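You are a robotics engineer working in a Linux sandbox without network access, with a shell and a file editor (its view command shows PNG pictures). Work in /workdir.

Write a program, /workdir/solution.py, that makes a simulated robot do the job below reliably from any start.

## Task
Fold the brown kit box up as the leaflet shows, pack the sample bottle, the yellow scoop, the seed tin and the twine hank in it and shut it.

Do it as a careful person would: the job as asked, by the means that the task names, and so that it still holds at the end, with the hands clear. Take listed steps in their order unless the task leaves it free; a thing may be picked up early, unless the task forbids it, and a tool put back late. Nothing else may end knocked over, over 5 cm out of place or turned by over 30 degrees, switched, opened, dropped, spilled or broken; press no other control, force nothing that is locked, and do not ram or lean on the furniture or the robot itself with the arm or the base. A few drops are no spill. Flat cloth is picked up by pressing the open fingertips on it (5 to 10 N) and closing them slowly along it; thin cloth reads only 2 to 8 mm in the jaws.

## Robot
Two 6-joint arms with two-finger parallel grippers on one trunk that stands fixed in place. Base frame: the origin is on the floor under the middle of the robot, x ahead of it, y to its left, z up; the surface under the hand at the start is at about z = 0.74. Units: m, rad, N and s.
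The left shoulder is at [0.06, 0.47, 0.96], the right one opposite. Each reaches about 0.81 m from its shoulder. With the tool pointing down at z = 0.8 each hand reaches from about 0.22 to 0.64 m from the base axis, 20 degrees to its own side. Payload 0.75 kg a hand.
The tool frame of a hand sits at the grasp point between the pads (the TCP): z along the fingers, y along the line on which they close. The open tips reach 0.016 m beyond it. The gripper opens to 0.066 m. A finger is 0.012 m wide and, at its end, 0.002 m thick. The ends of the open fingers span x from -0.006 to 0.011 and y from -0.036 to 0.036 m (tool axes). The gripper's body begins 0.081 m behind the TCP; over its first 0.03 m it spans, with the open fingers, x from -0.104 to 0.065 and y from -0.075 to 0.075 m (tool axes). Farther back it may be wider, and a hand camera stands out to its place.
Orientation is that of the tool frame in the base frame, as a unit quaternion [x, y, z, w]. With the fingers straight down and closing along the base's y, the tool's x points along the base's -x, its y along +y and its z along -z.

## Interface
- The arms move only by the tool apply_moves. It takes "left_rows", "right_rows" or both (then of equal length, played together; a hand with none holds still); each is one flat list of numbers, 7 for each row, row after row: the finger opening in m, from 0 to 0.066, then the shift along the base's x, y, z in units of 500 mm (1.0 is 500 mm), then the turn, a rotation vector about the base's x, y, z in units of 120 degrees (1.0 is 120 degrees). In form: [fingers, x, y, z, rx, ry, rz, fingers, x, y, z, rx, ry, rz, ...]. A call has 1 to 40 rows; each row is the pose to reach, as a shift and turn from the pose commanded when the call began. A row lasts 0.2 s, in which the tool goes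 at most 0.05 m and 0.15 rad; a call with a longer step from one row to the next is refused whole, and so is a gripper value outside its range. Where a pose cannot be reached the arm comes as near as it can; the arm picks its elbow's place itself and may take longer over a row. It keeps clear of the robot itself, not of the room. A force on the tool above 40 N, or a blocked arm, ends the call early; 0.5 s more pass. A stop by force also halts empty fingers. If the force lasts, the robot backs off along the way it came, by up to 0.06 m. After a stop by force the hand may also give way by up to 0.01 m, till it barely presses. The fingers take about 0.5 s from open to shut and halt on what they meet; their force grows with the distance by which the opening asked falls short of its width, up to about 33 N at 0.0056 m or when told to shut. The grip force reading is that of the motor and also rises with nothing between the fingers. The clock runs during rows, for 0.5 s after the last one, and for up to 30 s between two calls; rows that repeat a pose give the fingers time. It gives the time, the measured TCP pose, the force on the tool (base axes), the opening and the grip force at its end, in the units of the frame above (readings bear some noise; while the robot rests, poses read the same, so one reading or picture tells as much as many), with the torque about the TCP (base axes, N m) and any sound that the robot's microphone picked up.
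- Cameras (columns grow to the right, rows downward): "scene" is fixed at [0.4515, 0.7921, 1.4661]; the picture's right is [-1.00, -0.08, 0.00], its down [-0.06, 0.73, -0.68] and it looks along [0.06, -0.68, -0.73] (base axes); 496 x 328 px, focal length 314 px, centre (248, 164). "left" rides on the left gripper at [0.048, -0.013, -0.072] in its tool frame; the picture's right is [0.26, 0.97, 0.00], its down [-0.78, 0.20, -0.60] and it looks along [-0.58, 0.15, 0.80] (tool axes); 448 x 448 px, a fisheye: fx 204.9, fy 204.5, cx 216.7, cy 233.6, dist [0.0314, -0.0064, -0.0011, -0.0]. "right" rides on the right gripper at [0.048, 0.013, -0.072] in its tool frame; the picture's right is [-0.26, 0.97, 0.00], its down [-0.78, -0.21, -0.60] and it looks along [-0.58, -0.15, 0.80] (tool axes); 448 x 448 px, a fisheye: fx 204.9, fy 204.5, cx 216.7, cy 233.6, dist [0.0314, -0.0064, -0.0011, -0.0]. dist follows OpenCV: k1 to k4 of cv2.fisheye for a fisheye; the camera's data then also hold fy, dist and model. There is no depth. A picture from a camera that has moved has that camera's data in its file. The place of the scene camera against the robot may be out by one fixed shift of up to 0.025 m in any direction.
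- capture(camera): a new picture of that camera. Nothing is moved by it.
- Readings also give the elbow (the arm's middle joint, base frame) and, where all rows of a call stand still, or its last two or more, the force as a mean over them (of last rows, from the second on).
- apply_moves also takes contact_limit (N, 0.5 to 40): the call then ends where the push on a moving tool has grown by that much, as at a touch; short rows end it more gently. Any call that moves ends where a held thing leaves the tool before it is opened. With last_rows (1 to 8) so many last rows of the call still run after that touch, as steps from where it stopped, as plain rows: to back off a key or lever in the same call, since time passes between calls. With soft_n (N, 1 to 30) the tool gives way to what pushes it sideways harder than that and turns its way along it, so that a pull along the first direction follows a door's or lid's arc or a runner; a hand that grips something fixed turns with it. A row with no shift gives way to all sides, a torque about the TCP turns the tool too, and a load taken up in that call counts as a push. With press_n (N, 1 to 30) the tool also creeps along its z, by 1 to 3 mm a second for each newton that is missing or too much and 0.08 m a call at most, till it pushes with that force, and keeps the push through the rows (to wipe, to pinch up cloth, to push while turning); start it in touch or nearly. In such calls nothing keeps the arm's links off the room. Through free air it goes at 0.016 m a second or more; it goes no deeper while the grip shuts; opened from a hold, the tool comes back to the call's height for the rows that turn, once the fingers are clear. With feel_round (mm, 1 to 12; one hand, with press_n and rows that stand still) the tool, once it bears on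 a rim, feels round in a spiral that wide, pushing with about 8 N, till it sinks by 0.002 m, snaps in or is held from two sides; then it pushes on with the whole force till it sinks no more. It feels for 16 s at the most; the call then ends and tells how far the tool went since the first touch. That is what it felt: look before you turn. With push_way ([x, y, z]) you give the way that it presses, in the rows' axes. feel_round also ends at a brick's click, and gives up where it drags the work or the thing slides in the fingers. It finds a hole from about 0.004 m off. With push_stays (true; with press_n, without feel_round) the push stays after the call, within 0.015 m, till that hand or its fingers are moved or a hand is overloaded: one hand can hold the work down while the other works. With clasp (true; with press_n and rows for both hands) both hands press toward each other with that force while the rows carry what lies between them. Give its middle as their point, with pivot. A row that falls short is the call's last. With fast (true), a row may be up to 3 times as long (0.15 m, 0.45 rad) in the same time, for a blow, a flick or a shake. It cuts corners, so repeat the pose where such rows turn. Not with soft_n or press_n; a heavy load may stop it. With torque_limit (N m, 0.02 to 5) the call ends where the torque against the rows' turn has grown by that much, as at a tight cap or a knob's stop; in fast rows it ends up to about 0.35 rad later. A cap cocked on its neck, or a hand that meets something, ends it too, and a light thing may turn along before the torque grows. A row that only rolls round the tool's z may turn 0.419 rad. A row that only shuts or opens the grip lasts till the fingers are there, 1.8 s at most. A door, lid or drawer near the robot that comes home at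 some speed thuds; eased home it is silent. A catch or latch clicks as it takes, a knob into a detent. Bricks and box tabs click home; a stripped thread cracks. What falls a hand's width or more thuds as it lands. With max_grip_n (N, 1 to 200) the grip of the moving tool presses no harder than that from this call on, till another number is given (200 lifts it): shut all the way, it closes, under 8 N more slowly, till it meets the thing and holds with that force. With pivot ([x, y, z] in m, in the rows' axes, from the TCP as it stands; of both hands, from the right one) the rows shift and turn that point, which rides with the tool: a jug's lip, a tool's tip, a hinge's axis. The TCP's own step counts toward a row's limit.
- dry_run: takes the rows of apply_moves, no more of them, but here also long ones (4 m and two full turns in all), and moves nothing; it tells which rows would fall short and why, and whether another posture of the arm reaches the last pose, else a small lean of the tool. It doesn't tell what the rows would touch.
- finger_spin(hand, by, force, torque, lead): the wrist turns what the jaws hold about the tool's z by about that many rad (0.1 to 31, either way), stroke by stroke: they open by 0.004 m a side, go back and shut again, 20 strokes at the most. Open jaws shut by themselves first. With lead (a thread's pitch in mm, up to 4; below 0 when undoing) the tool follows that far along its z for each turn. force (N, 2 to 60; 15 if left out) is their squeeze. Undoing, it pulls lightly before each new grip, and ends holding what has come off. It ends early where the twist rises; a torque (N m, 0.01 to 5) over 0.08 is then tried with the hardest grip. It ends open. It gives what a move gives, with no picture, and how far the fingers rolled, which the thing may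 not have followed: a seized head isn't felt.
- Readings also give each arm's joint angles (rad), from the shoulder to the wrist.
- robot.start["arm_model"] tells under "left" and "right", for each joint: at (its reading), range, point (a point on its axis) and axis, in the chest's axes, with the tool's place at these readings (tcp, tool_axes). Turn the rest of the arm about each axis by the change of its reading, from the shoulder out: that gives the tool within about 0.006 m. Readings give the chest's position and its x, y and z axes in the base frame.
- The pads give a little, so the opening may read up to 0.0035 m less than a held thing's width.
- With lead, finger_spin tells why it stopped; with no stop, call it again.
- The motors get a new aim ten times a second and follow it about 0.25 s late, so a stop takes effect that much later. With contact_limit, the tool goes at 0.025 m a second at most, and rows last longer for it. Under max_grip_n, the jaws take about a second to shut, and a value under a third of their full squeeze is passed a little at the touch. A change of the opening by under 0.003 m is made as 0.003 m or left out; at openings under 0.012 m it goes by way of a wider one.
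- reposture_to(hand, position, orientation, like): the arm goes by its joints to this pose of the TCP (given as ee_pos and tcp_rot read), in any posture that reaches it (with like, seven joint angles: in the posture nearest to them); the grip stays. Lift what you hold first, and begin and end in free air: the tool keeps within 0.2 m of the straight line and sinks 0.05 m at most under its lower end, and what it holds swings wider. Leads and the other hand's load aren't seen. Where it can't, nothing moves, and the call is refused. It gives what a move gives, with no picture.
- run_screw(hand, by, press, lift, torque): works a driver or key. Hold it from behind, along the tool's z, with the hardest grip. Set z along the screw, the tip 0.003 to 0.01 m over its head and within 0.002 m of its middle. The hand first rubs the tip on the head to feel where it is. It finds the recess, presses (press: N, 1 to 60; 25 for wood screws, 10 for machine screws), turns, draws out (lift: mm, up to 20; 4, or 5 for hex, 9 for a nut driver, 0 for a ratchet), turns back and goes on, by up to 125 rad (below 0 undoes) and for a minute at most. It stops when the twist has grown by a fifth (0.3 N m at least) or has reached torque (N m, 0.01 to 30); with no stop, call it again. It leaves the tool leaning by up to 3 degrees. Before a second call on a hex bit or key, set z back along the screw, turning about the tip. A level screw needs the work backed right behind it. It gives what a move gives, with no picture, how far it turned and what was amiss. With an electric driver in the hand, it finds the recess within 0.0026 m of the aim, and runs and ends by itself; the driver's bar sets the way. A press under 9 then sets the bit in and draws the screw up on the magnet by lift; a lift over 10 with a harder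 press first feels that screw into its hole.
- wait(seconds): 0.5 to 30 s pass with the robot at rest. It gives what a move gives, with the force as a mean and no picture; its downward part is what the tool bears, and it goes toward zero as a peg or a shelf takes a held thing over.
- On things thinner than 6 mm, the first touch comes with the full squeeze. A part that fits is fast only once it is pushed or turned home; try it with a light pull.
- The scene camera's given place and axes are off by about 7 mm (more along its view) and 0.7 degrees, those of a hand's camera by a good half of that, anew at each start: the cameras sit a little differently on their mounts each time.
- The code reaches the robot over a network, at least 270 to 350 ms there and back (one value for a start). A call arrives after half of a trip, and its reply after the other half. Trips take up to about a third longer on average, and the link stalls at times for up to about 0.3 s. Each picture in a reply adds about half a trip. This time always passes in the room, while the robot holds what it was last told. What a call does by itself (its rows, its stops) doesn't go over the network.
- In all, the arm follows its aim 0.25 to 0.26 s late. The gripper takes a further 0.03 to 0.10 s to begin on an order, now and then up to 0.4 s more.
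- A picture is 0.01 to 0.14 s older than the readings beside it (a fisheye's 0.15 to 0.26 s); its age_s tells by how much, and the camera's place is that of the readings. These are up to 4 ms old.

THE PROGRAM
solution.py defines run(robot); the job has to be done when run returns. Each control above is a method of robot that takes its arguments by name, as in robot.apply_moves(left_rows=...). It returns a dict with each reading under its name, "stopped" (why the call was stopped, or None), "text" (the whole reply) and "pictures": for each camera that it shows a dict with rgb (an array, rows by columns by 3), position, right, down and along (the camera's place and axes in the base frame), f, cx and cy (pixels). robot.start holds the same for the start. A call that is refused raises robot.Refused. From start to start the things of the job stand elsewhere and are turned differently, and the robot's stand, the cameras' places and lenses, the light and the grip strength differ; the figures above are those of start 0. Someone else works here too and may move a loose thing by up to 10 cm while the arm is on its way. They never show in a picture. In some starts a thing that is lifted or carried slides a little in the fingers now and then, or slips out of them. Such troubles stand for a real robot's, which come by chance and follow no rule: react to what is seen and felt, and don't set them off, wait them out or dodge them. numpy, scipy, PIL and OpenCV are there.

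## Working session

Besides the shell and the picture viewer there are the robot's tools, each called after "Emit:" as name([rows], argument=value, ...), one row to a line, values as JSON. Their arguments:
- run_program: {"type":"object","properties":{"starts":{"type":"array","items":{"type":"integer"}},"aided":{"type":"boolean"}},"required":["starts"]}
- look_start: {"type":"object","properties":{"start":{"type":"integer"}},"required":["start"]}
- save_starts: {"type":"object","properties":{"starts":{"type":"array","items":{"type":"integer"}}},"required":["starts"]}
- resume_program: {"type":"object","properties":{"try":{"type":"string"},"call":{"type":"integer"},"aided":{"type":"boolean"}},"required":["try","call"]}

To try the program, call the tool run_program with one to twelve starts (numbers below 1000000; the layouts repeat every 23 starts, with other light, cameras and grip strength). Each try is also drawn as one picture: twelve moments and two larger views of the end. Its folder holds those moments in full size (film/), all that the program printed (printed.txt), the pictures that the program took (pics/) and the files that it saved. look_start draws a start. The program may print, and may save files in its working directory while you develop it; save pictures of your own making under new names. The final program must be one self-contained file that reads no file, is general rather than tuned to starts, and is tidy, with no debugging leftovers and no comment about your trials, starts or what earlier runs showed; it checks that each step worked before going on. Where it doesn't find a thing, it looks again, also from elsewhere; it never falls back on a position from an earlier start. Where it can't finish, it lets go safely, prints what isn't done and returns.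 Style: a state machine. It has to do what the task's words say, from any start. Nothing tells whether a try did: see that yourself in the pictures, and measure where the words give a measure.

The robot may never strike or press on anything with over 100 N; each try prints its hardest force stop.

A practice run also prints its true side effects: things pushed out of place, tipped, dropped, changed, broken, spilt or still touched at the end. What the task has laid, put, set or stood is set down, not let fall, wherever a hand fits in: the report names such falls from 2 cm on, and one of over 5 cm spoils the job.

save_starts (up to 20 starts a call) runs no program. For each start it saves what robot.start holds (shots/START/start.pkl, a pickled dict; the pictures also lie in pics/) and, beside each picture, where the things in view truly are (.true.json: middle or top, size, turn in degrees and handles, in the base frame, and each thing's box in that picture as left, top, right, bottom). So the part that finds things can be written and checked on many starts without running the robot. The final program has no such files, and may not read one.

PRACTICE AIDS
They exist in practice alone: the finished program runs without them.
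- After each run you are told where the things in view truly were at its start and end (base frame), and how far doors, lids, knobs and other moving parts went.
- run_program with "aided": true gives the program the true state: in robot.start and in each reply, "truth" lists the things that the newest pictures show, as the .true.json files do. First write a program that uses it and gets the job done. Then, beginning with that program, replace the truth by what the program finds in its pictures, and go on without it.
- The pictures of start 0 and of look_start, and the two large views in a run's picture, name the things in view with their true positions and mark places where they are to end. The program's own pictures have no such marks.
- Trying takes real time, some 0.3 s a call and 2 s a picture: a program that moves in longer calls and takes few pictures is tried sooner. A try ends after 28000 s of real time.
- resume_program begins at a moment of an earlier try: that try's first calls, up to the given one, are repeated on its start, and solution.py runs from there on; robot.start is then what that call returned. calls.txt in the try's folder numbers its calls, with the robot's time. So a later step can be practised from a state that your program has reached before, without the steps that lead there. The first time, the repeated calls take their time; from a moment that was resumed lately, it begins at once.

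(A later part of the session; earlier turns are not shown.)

```bash
cd /workdir; cat src/b_model.py
```

```text
# ------------------------------------------------------------------------------------------------ pictures
def sample(image, pixels, order=1, outside=0):
    return map_coordinates(image, [pixels[..., 1], pixels[..., 0]], order=order, cval=outside)


class View:
    """A picture of a hand's fisheye camera, with the joints that its arm read and its place on the tool."""

    def __init__(self, arm, picture):
        self.arm, self.lens, self.rgb = arm, picture, picture['rgb']
        self.q = arm.read_joints()
        p, R = arm.forward(self.q)
        self.lever = R.T @ (np.array(picture['position']) * 1000 - p)
        self.axes = R.T @ np.array([picture['right'], picture['down'], picture['along']]).T
        smooth = cv2.GaussianBlur(self.rgb.astype(np.float32), (0, 0), 0.7)
        self.warm = np.log((smooth[..., 0] + 25) / (smooth[..., 2] + 25))
        self.light = np.log(smooth.sum(2) + 60)
        total = self.rgb.sum(2)
        dark = (total < np.clip(0.45 * np.percentile(total, 75), 130, 230)) & (self.warm < 0.42)
        self.hidden = cv2.dilate(cv2.morphologyEx(np.uint8(dark), cv2.MORPH_OPEN, np.ones((8, 8))), np.ones((6, 6)))

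    def project(self, points, camera):
        local = (points - camera[0]) @ camera[1]
        off = np.hypot(local[..., 0], local[..., 1])
        angle, k, lens = np.arctan2(off, local[..., 2]), self.lens['dist'], self.lens
        scale = angle * np.polyval([*k[::-1], 1], angle * angle) / np.maximum(off, 1e-9)
        return local[..., :2] * scale[..., None] * [lens['f'], lens['fy']] + [lens['cx'], lens['cy']]

    def normals(self, points, along, outward, camera):
        """Where points of edges show, and the edges' outward normals in the picture."""
        pixels = self.project(points, camera)
        normals = unit(self.project(points + along * 0.5, camera) - pixels)[:, ::-1] * [1, -1]
        facing = (normals * (self.project(points + outward * 0.5, camera) - pixels)).sum(1)
        return pixels, normals * np.sign(facing)[:, None]

    def mount_error(self):
        """How far the camera sits off its given place, in the tool's axes, from where the open fingertips show."""
        fingers = np.array([[[1.4, -59.8, 16], [9.8, -33, 16], [-0.4, -33, 16], [-36.4, -46.1, 16]],
                            [[1.7, 68.9, 16], [9.8, 33, 16], [-0.4, 33, 16], [-32.1, 53.8, 16]]])
        edges = []
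        for c in fingers * [1, -self.arm.side, 1]:
            c[:, 1] -= np.sign(c[1, 1]) * (OPEN - self.arm.gap) / 2
            for a, b, places in ((c[1], c[0], np.arange(1.5, 12)), (c[1], c[2], np.arange(2, 8.5, 0.6)),
                                 (c[2], c[3], np.arange(2, 14, 1.2))):
                along = unit(b - a)
                out = cross(along, UP) * np.sign(cross(along, UP) @ (a - c.mean(0)))
                edges += [(a + along * t, along, out) for t in places]
        points, along, out = np.array(edges).transpose(1, 0, 2)
        camera = self.lever, self.axes
        normals = self.normals(points, along, out, camera)[1]
        total = self.rgb.astype(float).sum(2)
        light, total = gaussian_filter(np.log(total + 30), 0.6), gaussian_filter(total, 0.5)
        grid = np.arange(-9, 9.1)
        errors = np.stack(np.meshgrid(grid, grid, grid * 1.6), -1).reshape(-1, 3) @ camera[1].T
        pixels = self.project(points - errors[:, None], camera)
        contrast = sum((sample(light, pixels + d * normals) - sample(light, pixels - d * normals)).clip(-0.5, 0.7)
                       for d in (1, 2.5))
        error, across = errors[contrast.mean(1).argmax()], np.arange(-3, 3.01, 0.25)
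        for _ in range(3):
            pixels = self.project(points - error, camera)
            profile = sample(total, pixels[:, None] + normals[:, None] * across[:, None])
            rise = np.gradient(profile, axis=1).clip(0) ** 2 + 1e-9
            seen = pixels + normals * (rise @ across / rise.sum(1))[:, None]
            error = least_squares(lambda e: ((self.project(points - e, camera) - seen) * normals).sum(1), error,
                                  loss='cauchy', f_scale=0.5).x
        return error


# ------------------------------------------------------------------------------------------------ the box
# Drawn flat about the middle of its base: x toward its right side, y toward the lid.
Panel = namedtuple('Panel', 'parent hinge out corners')
THICK = 3.0
AGAINST_TABLE, AGAINST_CARD, SLOT, FLUTES = range(4)  # the kinds of edge that show in a picture


def blank_panels():
    def even(half):
        return half + [(-x, y) for x, y in half[::-1]]

    panels = {
        'base': Panel(None, (0, 0), (1, 0), even([(101.5, -66.5), (101.5, 66.5)])),
        'front': Panel('base', (0, -66.5), (0, -1), even([(102.8, -109.5), (102.8, -66.5)])),
        'top': Panel('front', (0, -109.5), (0, -1), even([(98.6, -116.5), (99, -109.5)])),
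        'inner': Panel('top', (0, -116.5), (0, -1), even([(96.5, -156), (98.6, -116.5)])),
        'back': Panel('base', (0, 66.5), (0, 1), even([(102.5, 66.5), (102.5, 109.7)])),
        'lid': Panel('back', (0, 109.7), (0, 1), even([(96.6, 109.7), (96.6, 232.5)])),
        'flap': Panel('lid', (0, 232.5), (0, 1), even([(90, 232.5), (79.5, 267.5)]))}
    for sign, hand in ((1, 'right'), (-1, 'left')):
        for name, parent, hinge, out, corners in (
                ('side', 'base', (101.5, 0), (1, 0), [(101.5, -63.3), (145, -63.3), (145, 63.3), (101.5, 63.3)]),
                ('front ear', f'{hand} side', (123, -63.3), (0, -1),
                 [(104.5, -117), (133, -117), (143, -98), (143, -63.3), (104.5, -63.3)]),
                ('back ear', f'{hand} side', (123, 63.3), (0, 1),
                 [(104.5, 63.3), (143, 63.3), (143, 95), (133, 112), (104.5, 112)]),
                ('wing', 'lid', (96.6, 185), (1, 0),
                 [(96.6, 113), (103, 116), (115, 128), (130.8, 155), (130.8, 214), (96.6, 226.5)])):
            panels[f'{hand} {name}'] = Panel(parent, (sign * hinge[0], hinge[1]), (sign * out[0], out[1]),
                                             [(sign * x, y) for x, y in corners][::sign])
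    return panels


PANELS = blank_panels()
NUMBER = {name: k for k, name in enumerate(PANELS)}


def carried_by(name):
    """The numbers of a panel and of all that hang on it."""
    return [NUMBER[name]] + [k for child, panel in PANELS.items() if panel.parent == name for k in carried_by(child)]


def blank_outline():
    """Each panel's bounding planes, points along its edges, and points on its face; a point is a row of panel
    number, place, direction of the edge and kind."""
    planes, edges, faces = [], [], []
    for k, (name, panel) in enumerate(PANELS.items()):
        corners, bounds = np.array(panel.corners, float), [(0, 0, 1, THICK), (0, 0, -1, 0)]
        for a, b in zip(corners, np.roll(corners, -1, 0)):
            length, d = np.linalg.norm(b - a), unit(b - a)
            bounds.append((d[1], -d[0], 0, d[1] * a[0] - d[0] * a[1]))
            fluted = abs(d[1]) > 0.85 and abs(a[0]) > (110 if ' ' in name else 102)
            for t in np.linspace(0, length, max(2, round(length / 4.5)) * 2 + 1)[1::2]:
                x, y = a + d * t
                on_tab = name == 'inner' and y < -155.9 and 36 < abs(x) < 76
                if 1.5 < t < length - 1.5 and (not on_tab or 42 < abs(x) < 70):
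                    edges += [(k, x, y - 2.5 * on_tab, z, *d, 0, AGAINST_TABLE) for z in (0, THICK)]
                    edges += [(k, x, y, THICK / 2, *d, 0, FLUTES)] * int(fluted)
            for t in np.arange(9, length, 18):
                faces.append((k, *(a + d * t + np.array([-d[1], d[0]]) * (3 if name == 'top' else 7)), THICK))
        planes.append(np.array(bounds, float))
    edges += [(0, sign * x, -59.35, THICK / 2, 1, 0, 0, SLOT) for sign in (1, -1) for x in np.arange(40, 72, 3.5)]
    return planes, np.array(edges), np.array(faces)


PLANES, EDGES, FACES = blank_outline()


class Shape:
    """The blank with its creases bent to given angles."""

    def __init__(self, angles):
        frames = {None: (np.eye(3), np.zeros(3))}
        for (name, panel), angle in zip(PANELS.items(), angles):
            (R, t), hinge = frames[panel.parent], np.array([*panel.hinge, THICK / 2])
            bend = turned(np.array([panel.out[1], -panel.out[0], 0]) * math.radians(angle))
            frames[name] = R @ bend, t + R @ (hinge - bend @ hinge)
        self.R, self.t = (np.array([frames[name][i] for name in PANELS]) for i in (0, 1))

    def directions(self, rows, vectors):
        return np.einsum('nij,nj->ni', self.R[rows[:, 0].astype(int)], vectors)

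    def points(self, rows):
        return self.directions(rows, rows[:, 1:4]) + self.t[rows[:, 0].astype(int)]

    def cast(self, origin, rays):
        """How far each ray goes till it meets a panel, and which panel that is."""
        reach, met = np.full(len(rays), np.inf), np.full(len(rays), -1)
        for k, planes in enumerate(PLANES):
            normals = planes[:, :3] @ self.R[k].T
            slope = normals @ rays.T
            slope[abs(slope) < 1e-9] = 1e-9
            t = (planes[:, 3] + normals @ (self.t[k] - origin))[:, None] / slope
            enter = np.where(slope < 0, t, -np.inf).max(0)
            hit = (enter < np.where(slope > 0, t, np.inf).min(0)) & (enter > 0) & (enter < reach)
            reach[hit], met[hit] = enter[hit], k
        return reach, met


class Box:
    """A Kalman filter on the edges that the hand cameras see. Its state holds the box's place, tilt and yaw, the angle
    of each crease, and for each arm the errors of its joints and a passing rest of error in the hand's place and turn."""
    CREASES = slice(6, 6 + len(PANELS))
    ARMS = {'left': np.arange(12) + CREASES.stop, 'right': np.arange(12, 24) + CREASES.stop}
    PASSING = np.array([1.7, 1.7, 1.5, 0.45, 0.45, 0.4])

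    def __init__(self):
        self.x = np.r_[440, 260, TABLE, np.zeros(27 + len(PANELS))]
        self.P = np.diag(np.r_[15, 15, 0.2, 0.1, 0.1, 5, np.zeros(len(PANELS)),
                               [1.1, 0.6, 0.8, 2.5, 1.8, 1.8, *self.PASSING] * 2] ** 2)
        self.doubts = {}  # creases that have been worked since the last look, with the angles they may now have
        self.seen_from = {}

    def __getitem__(self, name):
        return self.x[6 + NUMBER[name]]

    @property
    def centre(self):
        return complex(*self.x[:2])

    @property
    def yaw(self):
        return self.x[5]

    def direction(self, v):
        return about_z(math.radians(self.yaw)) @ np.r_[v, 0][:3]

    def world(self, point):
        return np.r_[self.x[:2], TABLE] + self.direction(point)

    def local(self, point):
        return about_z(-math.radians(self.yaw)) @ (point - np.r_[self.x[:2], TABLE])

    def rim(self):
        """Points all round the panels, in the box's own axes."""
        return Shape(self.x[self.CREASES]).points(EDGES[::10])

    def assume(self, index, value, spread):
        self.x[index], self.P[index, :], self.P[:, index] = value, 0, 0
        self.P[index, index] = np.square(spread)

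    def loosen(self, index, spread):
        index = np.arange(len(self.x))[index]
        self.P[index, index] += np.square(spread)

    def doubt(self, name, low, high):
        """A crease may now lie anywhere in this range; for the inner wall, its own and the wall top's together."""
        angles = np.arange(low, high + 2, 3.5)
        if name != 'inner':
            self.doubts[name] = [{name: a} for a in angles]
            return
        top, inner = self['top'], self['inner']
        self.doubts[name] = [{'top': top + part * (a - top - inner), 'inner': inner + (1 - part) * (a - top - inner)}
                             for a in angles for part in (0, 1)]

    def moved(self, centre, yaw, spread):
        self.x[[0, 1, 5]] = centre.real, centre.imag, yaw
        self.loosen([0, 1, 5], [spread, spread, spread / 2])

    def errors(self, arm, x):
        own = x[self.ARMS[arm.name]]
        return np.radians(own[:6]), own[6:9], turned(np.radians(own[9:]))

    def eye(self, view, x):
        """The camera's place and axes in the base frame."""
        error, shift, twist = self.errors(view.arm, x)
        p, R = view.arm.forward(view.q + error)
        return p + shift + twist @ R @ view.lever, twist @ R @ view.axes

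    def camera(self, view, x):
        """The camera's place and axes in the box's frame."""
        R = turned(np.radians([x[3], x[4], 0])) @ about_z(math.radians(x[5]))
        place, axes = self.eye(view, x)
        return R.T @ (place - x[:3]), R.T @ axes

    def edges(self, view, x):
        """The points of the outline that should show: their rows, pixels, normals and what lies behind them."""
        shape, camera = Shape(x[self.CREASES]), self.camera(view, x)
        points = shape.points(EDGES)
        clear = sample(view.hidden, view.project(points, camera), 0, 1) == 0
        rows, points = EDGES[clear], points[clear]
        ray, along = points - camera[0], shape.directions(rows, rows[:, 4:7])
        distance, side = np.linalg.norm(ray, axis=1), unit(np.cross(ray, along))
        reach, met = (a.reshape(2, -1) for a in shape.cast(camera[0], unit(np.r_[ray - side * 0.4, ray + side * 0.4])))
        near, far, flip = reach.min(0), reach.max(0), reach[0] > reach[1]
        side[flip] *= -1
        seen = (np.where(flip, met[1], met[0]) == rows[:, 0]) & (abs(near - distance) < 3)
        beyond = shape.cast(camera[0], unit(ray + side * (1 + distance[:, None] * 0.022)))[0]
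        facing = -(shape.directions(rows, np.cross(rows[:, 4:7], UP)) * ray).sum(1) / distance
        kind = np.select([(rows[:, 7] == SLOT) & (near > distance - 5),
                          (rows[:, 7] == FLUTES) & seen & (facing > np.maximum(0.4, distance / 210)), rows[:, 7] > 0,
                          seen & np.isinf(far) & np.isinf(beyond), seen & np.isfinite(far) & (far > distance + 7)],
                         [SLOT, FLUTES, -1, AGAINST_TABLE, AGAINST_CARD], -1)
        ok = (kind >= 0) & (ray @ camera[1][:, 2] > 0.3 * distance) & (abs((ray * along).sum(1)) < 0.97 * distance)
        return rows[ok], *view.normals(points[ok], along[ok], side[ok], camera), kind[ok]

    @staticmethod
    def response(view, pixels, normals, kind, reach):
        """How much each place along the normals looks like the edge sought, from 0 to 1."""
        across = np.arange(-reach - 3, reach + 3.01, 0.5)
        line, along = pixels[:, None] + normals[:, None] * across[:, None], normals[:, None, ::-1] * [1, -1]
        warm, light = (sum(sample(image, line + along * d) for d in (-1.5, 0, 1.5)) / 3
                       for image in (view.warm, view.light))
        dark_line = np.minimum(light[:, :-12], light[:, 12:]) - light[:, 6:-6]
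        strength = np.choose(kind[:, None], [(warm[:, 4:-8] - warm[:, 8:-4]) / 0.12,
                                             abs(light[:, 4:-8] - light[:, 8:-4]) / 0.2, dark_line / 0.25, 0]).clip(0)
        cut = kind == FLUTES
        run = np.array([sample(view.light, line[cut] + along[cut] * d) for d in np.arange(-6, 6.1, 1.5)])
        ripple = abs(run[:-2] + run[2:] - 2 * run[1:-1]).mean(0)
        strength[cut] = (gaussian_filter(ripple, (0, 3))[:, 6:-6] - 0.015).clip(0) / 0.05
        return across[6:-6], np.where(sample(view.hidden, line[:, 6:-6], 0, 1) > 0, 0, strength / (1 + strength))

    def evidence(self, views, x, reach):
        """Grows with each edge that shows where this state puts it, and falls with each that does not."""
        total = 0
        for view in views:
            _, pixels, normals, kind = self.edges(view, x)
            if len(kind):
                found = self.response(view, pixels, normals, kind, reach)[1].max(1).clip(0, 0.55)
                total += (found - np.choose(kind, [0.28, 0.2, 0.2, 0.2])).sum()
        return total

    def matches(self, view, x, reach, skip):
        rows, pixels, normals, kind = self.edges(view, x)
        across, strength = self.response(view, pixels, normals, kind, reach)
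        j = (strength * (1 - 0.3 * (across / reach) ** 2))[:, 1:-1].argmax(1) + 1
        before, best, after = (strength[np.arange(len(j)), j + d] for d in (-1, 0, 1))
        fine = np.clip(0.5 * (before - after) / np.minimum(before - 2 * best + after, -1e-9), -1, 1)
        weight = np.choose(kind, [1, 0.5, 1, 0.6]) * np.minimum(1, best * 2) * (best > 0.2) * ~np.isin(rows[:, 0], skip)
        return rows, pixels + normals * (across[j] + 0.5 * fine)[:, None], normals, weight, kind

    def update(self, views, reaches, skip=(), start=None):
        """Pulls the model's edges onto the pictures'; tells how many points fit, and what share of the sure ones."""
        x, prior = (self.x if start is None else start).copy(), np.linalg.inv(self.P + 1e-6 * np.eye(len(self.x)))
        for reach in reaches:
            found = [self.matches(view, x, reach, skip) for view in views]

            def misses(state):
                shape = Shape(state[self.CREASES])
                return np.concatenate([((view.project(shape.points(rows), self.camera(view, state)) - seen)
                                        * normals).sum(1) for view, (rows, seen, normals, *_) in zip(views, found)])

            miss, step = misses(x), np.zeros(len(x))
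            J = np.zeros((len(miss), len(x)))
            for i in np.concatenate([np.arange(self.CREASES.stop)] + [self.ARMS[view.arm.name] for view in views]):
                J[:, i] = (misses(x + 0.01 * (np.arange(len(x)) == i)) - miss) / 0.01
            weight, kind = (np.concatenate([own[i] for own in found]) for i in (3, 4))
            for scale in np.repeat(np.maximum([reach / 2, reach / 4, reach / 7], [0.8, 0.6, 0.5]), 3):
                w = weight / (1 + ((miss + J @ step) / scale) ** 2) / max(scale, 1) ** 2
                information = prior + J.T @ (J * w[:, None])
                step = np.linalg.solve(information, prior @ (self.x - x) - J.T @ (w * miss))
            x += step
        self.x, self.P = x, np.linalg.inv(information)
        fits, sure = (abs(miss + J @ step) < 1.2) & (weight > 0), kind != AGAINST_CARD
        return int(fits.sum()), (fits[sure].sum() + 3) / (sure.sum() + 5)

    def places_like(self, view, reach, turn, step):
        """The few places and yaws, within reach and turn of the present one, where the box best covers card colour."""
        inside = Shape(self.x[self.CREASES]).points(FACES)
        plan = np.zeros((140, 140), np.uint8)
        for k, panel in enumerate(PANELS.values()):
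            corners = Shape(self.x[self.CREASES]).points(np.array([(k, *c, 0) for c in panel.corners]))
            cv2.fillConvexPoly(plan, np.int32(np.round(corners[:, :2] / 5 + 70)), 1)
        ring = np.argwhere(cv2.dilate(plan, np.ones((7, 7))) > cv2.dilate(plan, np.ones((3, 3))))[::7, ::-1]
        points = np.r_[inside, np.c_[(ring - 70) * 5, np.zeros(len(ring))]]
        vote = np.r_[np.ones(len(inside)), -np.ones(len(ring))]
        warm = view.warm[view.hidden == 0]
        card = np.clip((view.warm - np.clip(np.percentile(warm, 3), -0.2, 0.3) - 0.3) / 0.12, -1, 1) * (view.hidden == 0)
        grid = np.arange(-reach, reach + 1, step)
        centres, scores = (self.centre + grid + 1j * grid[:, None]).ravel(), []
        yaws = self.yaw + np.arange(-turn, turn + 0.1, step / 2.5)
        for yaw in yaws:
            flat = centres[:, None] + spin(yaw) * (points[:, 0] + 1j * points[:, 1])
            world = np.stack([flat.real, flat.imag, np.broadcast_to(points[:, 2] + TABLE, flat.shape)], -1)
            scores.append(sample(card, view.project(world, self.eye(view, self.x)), 0) @ vote)
        scores, best = np.array(scores), []
        for _ in range(3):
            i, j = np.unravel_index(scores.argmax(), scores.shape)
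            best.append((centres[j], yaws[i]))
            scores[np.ix_(abs(wrap(yaws - yaws[i])) < step * 2, abs(centres - centres[j]) < step * 4)] = -np.inf
        return best

    def likely(self, views, choices, count):
        """The states in which the best few, unlike choices for some creases are taken."""
        states = np.tile(self.x, (len(choices), 1))
        for state, choice in zip(states, choices):
            state[[6 + NUMBER[name] for name in choice]] = list(choice.values())
        scores = [self.evidence(views, state, 3) - 0.01 * abs(state - self.x).sum() for state in states]
        best = []
        for state in states[np.argsort(scores)[::-1]]:
            if all(abs(state - other).max() > 8 for other in best):
                best.append(state)
        return best[:count]

    def fit(self, views):
        """Fits the panels that were left alone, then tries the doubted creases through their ranges and fits all."""
        if not self.doubts:
            quality = self.update(views, (14, 9, 6, 4, 2.5, 2))
            return [(self.evidence(views, self.x, 1.5), *quality, self.x, self.P)]
        first, *others = self.doubts.values()
        doubted = {name: value for choices in self.doubts.values() for name, value in choices[len(choices) // 2].items()}
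        for name, value in doubted.items():
            self.assume(6 + NUMBER[name], value, 8)
        x, P, results = self.x.copy(), self.P.copy(), []
        self.update(views, (14, 8, 4), [k for name in doubted for k in carried_by(name)])
        for self.x in self.likely(views, first, 3):
            for choices in others:
                self.x = self.likely(views, choices, 1)[0]
            start, self.P = self.x, P
            self.x = np.r_[x[:6], start[self.CREASES], x[self.CREASES.stop:]]
            quality = self.update(views, (7, 5, 4, 3, 2.5, 2), start=start)
            results.append((self.evidence(views, self.x, 1.5), *quality, self.x, self.P))
        return results

    def drift(self, views, rocking):
        """What may have changed unnoticed since the last look."""
        self.loosen([0, 1, 5], [2, 2, 1])
        self.assume([2, 3, 4], [TABLE, 0, 0], [4, 3, 3] if rocking else [0.3, 0.2, 0.2])
        self.loosen(self.CREASES, np.r_[0, np.where(abs(self.x[self.CREASES][1:]) > 3, 2, 0.3)])
        for view in views:
            joints, passing = np.split(self.ARMS[view.arm.name], 2)
            stays = np.ones(len(self.x))
            stays[passing] = left = math.exp(-0.15 - 2 * abs(view.q - self.seen_from.get(view.arm, view.q)).max())
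            self.x, self.P = self.x * stays, self.P * np.outer(stays, stays)
            self.loosen(passing, self.PASSING * math.sqrt(1 - left ** 2))
            self.loosen(joints, 0.04)
            self.seen_from[view.arm] = view.q

    def observe(self, views, search, rocking=False):
        """Brings the state up to date. Where the edges don't fit, the box is looked for within the search's reach."""
        self.drift(views, rocking)
        x, P, results = self.x, self.P, []

        def attempt(place):
            self.x, self.P = x.copy(), P.copy()
            if place:
                self.moved(*place, 5)
            results.extend(self.fit(views))
            results.sort(key=lambda result: -result[0])
            self.x, self.P = x, P
            return results[0][1] >= 25 and results[0][2] > 0.7

        if not attempt(None):
            any(attempt(place) for place in self.places_like(views[0], *search))
        _, count, share, x, P = results[0]
        if count < 12 or share < 0.5:
            raise Lost('the box does not show where it should')
        self.x, self.P, self.doubts = x, P, {}
```

```bash
cd /workdir; cat src/c_cell.py
```

```text
# ------------------------------------------------------------------------------------------------ the work place
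NEARBY, ANYWHERE = (24, 10, 4), (130, 50, 10)  # searches for the box: reach, turn and step
INNER, MIDDLE, OUTER = -1, 0, 1


class Section:
    """The upright plane across a crease, in which the jaws close: u runs outward from the crease, and z up. The
    camera's side of the hand faces one way or the other along the crease; a tilt leans the hand's top inward."""

    def __init__(self, at, out, facing, centre, yaw):
        self.at, self.local_out, self.facing = at, out, facing
        self.place(centre, yaw)

    def place(self, centre, yaw):
        origin, out = centre + spin(yaw) * complex(*self.at), spin(yaw) * complex(*self.local_out)
        self.origin, self.out = np.array([origin.real, origin.imag, TABLE]), np.array([out.real, out.imag, 0])
        self.along = cross(UP, self.out) * self.facing

    def follow(self, box):
        self.place(box.centre, box.yaw)

    def aim(self, point, tilt, gap, tip=INNER, grip=None, down=0, inward=0, rows=1, bear=None):
        """Puts a fingertip on the point (u, z) when the jaws are `gap` apart, and pushes with it, or with the point
        `bear` between the two tips."""
        R = tool_axes(self.along, self.out * sin(tilt) - UP * cos(tilt))
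        on, through = (TIPS + [0, self.facing * side * gap / 2, 0] for side in (tip, tip if bear is None else bear))
        return aim_at(self.origin + self.out * point[0] + UP * point[1], R, on, gap if grip is None else grip, rows,
                      -UP * down - self.out * inward, through)

    def tips(self, arm):
        """Where the inner and the outer fingertip are."""
        return [np.array([(p - self.origin) @ self.out, p[2] - self.origin[2]]) for p in arm.fingertips()[::self.facing]]

    def tilt(self, arm):
        z = arm.pose()[1][:, 2]
        return bearing((-z[2], z @ self.out))


class Cell(Rig):
    """The robot together with what it knows of the things before it."""

    def __init__(self, robot):
        super().__init__(robot)
        self.box, self.board, self.mounts = Box(), None, {}

    def view(self, arm):
        view = View(arm, self.robot.capture(camera=arm.name)['pictures'][arm.name])
        if arm not in self.mounts:
            self.mounts[arm] = view.mount_error()
        view.lever = view.lever + self.mounts[arm]
        return view

    def look(self, *arms, search=NEARBY):
        self.box.observe([self.view(arm) for arm in arms], search)
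        for arm in arms:
            arm.correct(*self.box.errors(arm, self.box.x))

    def glance(self, *arms):
        """Looks at creases that are under load, when the box may rock; tells whether it made them out."""
        box = self.box
        x, P = box.x.copy(), box.P.copy()
        try:
            box.observe([self.view(arm) for arm in arms], (8, 4, 4), rocking=True)
        except Lost:
            return False
        box.x[box.CREASES.stop:], box.P = x[box.CREASES.stop:], P
        box.loosen([0, 1, 5], [3, 3, 1])
        return True

    def headroom(self):
        """The height at which a hand passes over the box."""
        return TABLE + max(85, self.box.rim()[:, 2].max() + 38)

    def section(self, at, out, path):
        """The section of a crease, facing the way in which the left hand best follows a path on it."""
        return self.left.easiest([Section(at, out, facing, self.box.centre, self.box.yaw) for facing in (1, -1)], path)

    def approach(self, arm, aim):
        """Goes to an aim that is worked out from the box's place, looks, and goes again if the box is elsewhere."""
        for _ in range(3):
            arm.travel(aim(), self.headroom())
            self.look(arm)
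            if np.linalg.norm(aim().p - arm.aim.p) < 20:
                return
        raise Trouble('the box does not stay where it is')

    def survey(self, search=ANYWHERE):
        """Finds the box from high above, from up to three places."""
        box, left = self.box, self.left
        middle = box.centre + spin(box.yaw) * 40j
        for aside in (0, -50 + 80j, 40 - 70j):
            spot = middle + aside - complex(*left.shoulder[:2])
            spot = complex(*left.shoulder[:2]) + spot / abs(spot) * np.clip(abs(spot) - 40, 300, 450)
            R = about_z(np.angle(spot - complex(*left.shoulder[:2]))) @ DOWNWARD
            left.travel(Aim(np.array([spot.real, spot.imag, max(930, self.headroom())]), R, OPEN), self.headroom())
            try:
                box.loosen([0, 1, 5], [8, 8, 4])
                return self.look(left, search=search)
            except Lost:
                for name in list(PANELS)[1:]:
                    if box[name] > 10 and name != 'top' and name not in box.doubts:
                        box.loosen([6 + NUMBER[name]], 8)
        raise Lost('the box is not to be found')

    def park(self, arm):
        self.rise(arm)
        arm.reposture(Aim(np.array([330, -310.0 * arm.side, 970]), DOWNWARD))

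    def rise(self, arm):
        """Lets go and lifts a hand clear; a slanting hand rights itself on the way as far as it has to."""
        if arm is self.right:
            self.pin = None
        p, R = arm.aim.p, arm.aim.R
        upright = turned(cross(R[:, 2], -UP) * 0.3) @ R
        back = unit((arm.shoulder - p) * [1, 1, 0])
        for way in ([Aim(p, R, min(OPEN, arm.gap + 22), 4), Aim(np.r_[p[:2], max(p[2], self.headroom())], R)],
                    [Aim(p + UP * 15, R, min(OPEN, arm.gap + 22), 3),
                     Aim(np.r_[(p + back * 40)[:2], max(p[2], self.headroom())], upright)]):
            if arm.margin(way) > -0.03:
                return arm.go(*way, HOLD, speed=16, grip_n=FULL_GRIP)
        arm.reposture(Aim(np.r_[(p + back * 60)[:2], p[2] + 130], about_z(math.atan2(-back[1], -back[0])) @ DOWNWARD))

    # The right hand holds the card down, leaning toward its shoulder for reach.
    def slanted(self, point, tilt, down=0, up=0, rows=1):
        away = unit((point - self.right.shoulder) * [1, 1, 0])
        R = tool_axes(-away * cos(tilt) - UP * sin(tilt), away * sin(tilt) - UP * cos(tilt))
        return aim_at(point + UP * up, R, TIPS + [5.1, 0, 0], 30, rows, -UP * down)

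    def hold_down(self, spot, tilt):
        if self.pin:
            return
        right, box = self.right, self.box
        if right not in self.mounts:
            right.go(Aim(grip=OPEN))
            self.view(right)
        right.reposture(self.slanted(box.world(spot), tilt, up=70))
        right.go(self.slanted(box.world(spot), tilt, up=40), HOLD)
        self.look(right)
        point = box.world(spot)
        pin = self.slanted(point, tilt, down=13.5, rows=4)
        right.go(self.slanted(point, tilt, up=40), self.slanted(point, tilt), pin, Aim(rows=3), speed=12)
        self.pin = pin
        if np.linalg.norm(right.pose()[0] - pin.p) > 16:
            self.let_go()
            raise Trouble('the right hand missed the card')

    def let_go(self):
        if self.pin:
            self.right.go(self.pin._replace(load=np.zeros(6)))
            self.park(self.right)

    # Moving the box to where the hands can work on it.
    def has_room(self, centres, yaws):
        rim = self.box.rim()[::2]
        points = centres[:, None] + spin(yaws)[:, None] * (rim[:, 0] + 1j * rim[:, 1])
        return ((points.real.max(1) < 660) & (points.real.min(1) > 200) & (points.imag.min(1) > 20)
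                & (self.board.clearance(points).min(1) > 14))

    def drag(self, to):
        """Slides the flat blank under two fingertips."""
        left, box = self.left, self.box
        cut = self.section((0, 0), (1, 0), lambda cut: [cut.aim((0, 3), 0, 40, MIDDLE)])

        def touch(z, **how):
            cut.follow(box)
            return cut.aim((0, z), 0, 40, MIDDLE, **how)

        self.approach(left, lambda: touch(45))
        press, way = touch(3, down=6, rows=2), np.array([(to - box.centre).real, (to - box.centre).imag, 0])
        left.go(touch(15), touch(3), press, press._replace(p=press.p + way + unit(way) * 8), HOLD, speed=16)
        left.go(Aim(press.p + way, press.R, rows=2), Aim(press.p + way + UP * 70, press.R, OPEN), HOLD)
        box.moved(to, box.yaw, 8)
        self.look(left)

    def sweep(self, to, yaw):
        """The places by which the box slides and turns to a new one, keeping off the board and the far side."""
        box, rim = self.box, self.box.rim()
        rim = rim[:, 0] + 1j * rim[:, 1]
        start, end = box.centre + spin(box.yaw) * 50j, to + spin(yaw) * 50j
        places = []
        for f in np.linspace(0, 1, max(3, int(abs(yaw - box.yaw) / 10), int(abs(to - box.centre) / 25)) + 1):
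            turn = box.yaw + (yaw - box.yaw) * f
            centre = start + (end - start) * f - spin(turn) * 50j
            if 0 < f < 1:
                centre -= max(0, (centre + spin(turn) * rim).real.max() - 660)
                while self.board.clearance(centre + spin(turn) * rim).min() < 14:
                    centre += 5j
            places.append((centre, turn))
        return places

    def plan_carry(self, to, yaw):
        """The side wall to take the box by, as a function that gives the hand's aims, and the places on the way."""
        places, plans = self.sweep(to, yaw), []
        for name, facing, lean in product(SIDES, (1, -1), (0.7, 0.2)):
            def hold(place, height, gap, rows=1, panel=PANELS[name], facing=facing, angle=self.box[name], lean=lean):
                cut = Section((panel.hinge[0], 25), panel.out, facing, *place)
                return cut.aim(heading(angle) * height + [0, 1.5], (angle - 90) * lean, gap, MIDDLE, rows=rows)
            if self.box[name] > 60:
                path = [hold(places[0], 62, 0), *(hold(place, 20, 0) for place in places), hold(places[-1], 62, 0)]
                if min(aim.p[0] for aim in path) > 280 and self.left.margin(path) > 0.08:
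                    rolls = [self.left.joints_for(aim)[5] for aim in (path[0], path[-1])]
                    plans.append((max(np.abs(rolls)) + 0.3 * abs(rolls[0] - self.left.q[5]) - lean, hold))
        return (min(plans, key=lambda plan: plan[0])[1], places) if plans else None

    def carry(self, hold, places):
        left, box = self.left, self.box
        self.approach(left, lambda: hold((box.centre, box.yaw), 62, 36))
        here = box.centre, box.yaw
        if abs(box.centre - places[0][0]) > 30:
            raise Trouble('the box has been moved')
        left.go(hold(here, 20, 36), hold(here, 20, 0, 3), HOLD, speed=12)
        if not 0.5 < left.gap < 6:
            raise Trouble('the side wall is not in the jaws')
        box.moved(*places[-1], 6)
        left.go(hold(here, 20, 0, 2), *(hold(place, 20, 0) for place in places[1:]), Aim(rows=1),
                hold(places[-1], 20, 36, 3), hold(places[-1], 62, 36), HOLD, speed=22)
        self.look(left)

    def bring(self, to, yaw):
        """Slides the box to a place, turning it by way of another where the wrist cannot do it at once."""
        box = self.box
        for _ in range(4):
            turn = wrap(yaw - box.yaw)
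            if abs(turn) < 6 and abs(box.centre - to) < 14:
                return
            self.let_go()
            turns = turn, turn - math.copysign(360, turn)
            stages = [(to, t) for t in turns] + [(complex(x, y), t / 2) for t in turns
                                                 for x in (440, 400, 480) for y in (360, 320, 400)]
            plan = next(filter(None, (self.plan_carry(centre, box.yaw + t) for centre, t in stages)), None)
            if plan is None:
                break
            self.carry(*plan)
        raise Trouble('the box cannot be brought into place')

    def station(self, centre, yaw, spot):
        """The free place nearest to a given one at which the right hand reaches a spot of the box."""
        x, y, turn = (a.ravel() for a in np.meshgrid(np.arange(-60, 61, 10), np.arange(-20, 91, 5), np.arange(-15, 16, 5)))
        centres, yaws = centre + x + 1j * y, yaw + turn
        reach = abs(centres + spin(yaws) * complex(*spot[:2]) - complex(*self.right.shoulder[:2]))
        cost = np.hypot(x, y) + 2 * abs(turn) + 4 * (reach - 712).clip(0) + 1e3 * ~self.has_room(centres, yaws)
        return centres[cost.argmin()], yaws[cost.argmin()]
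```

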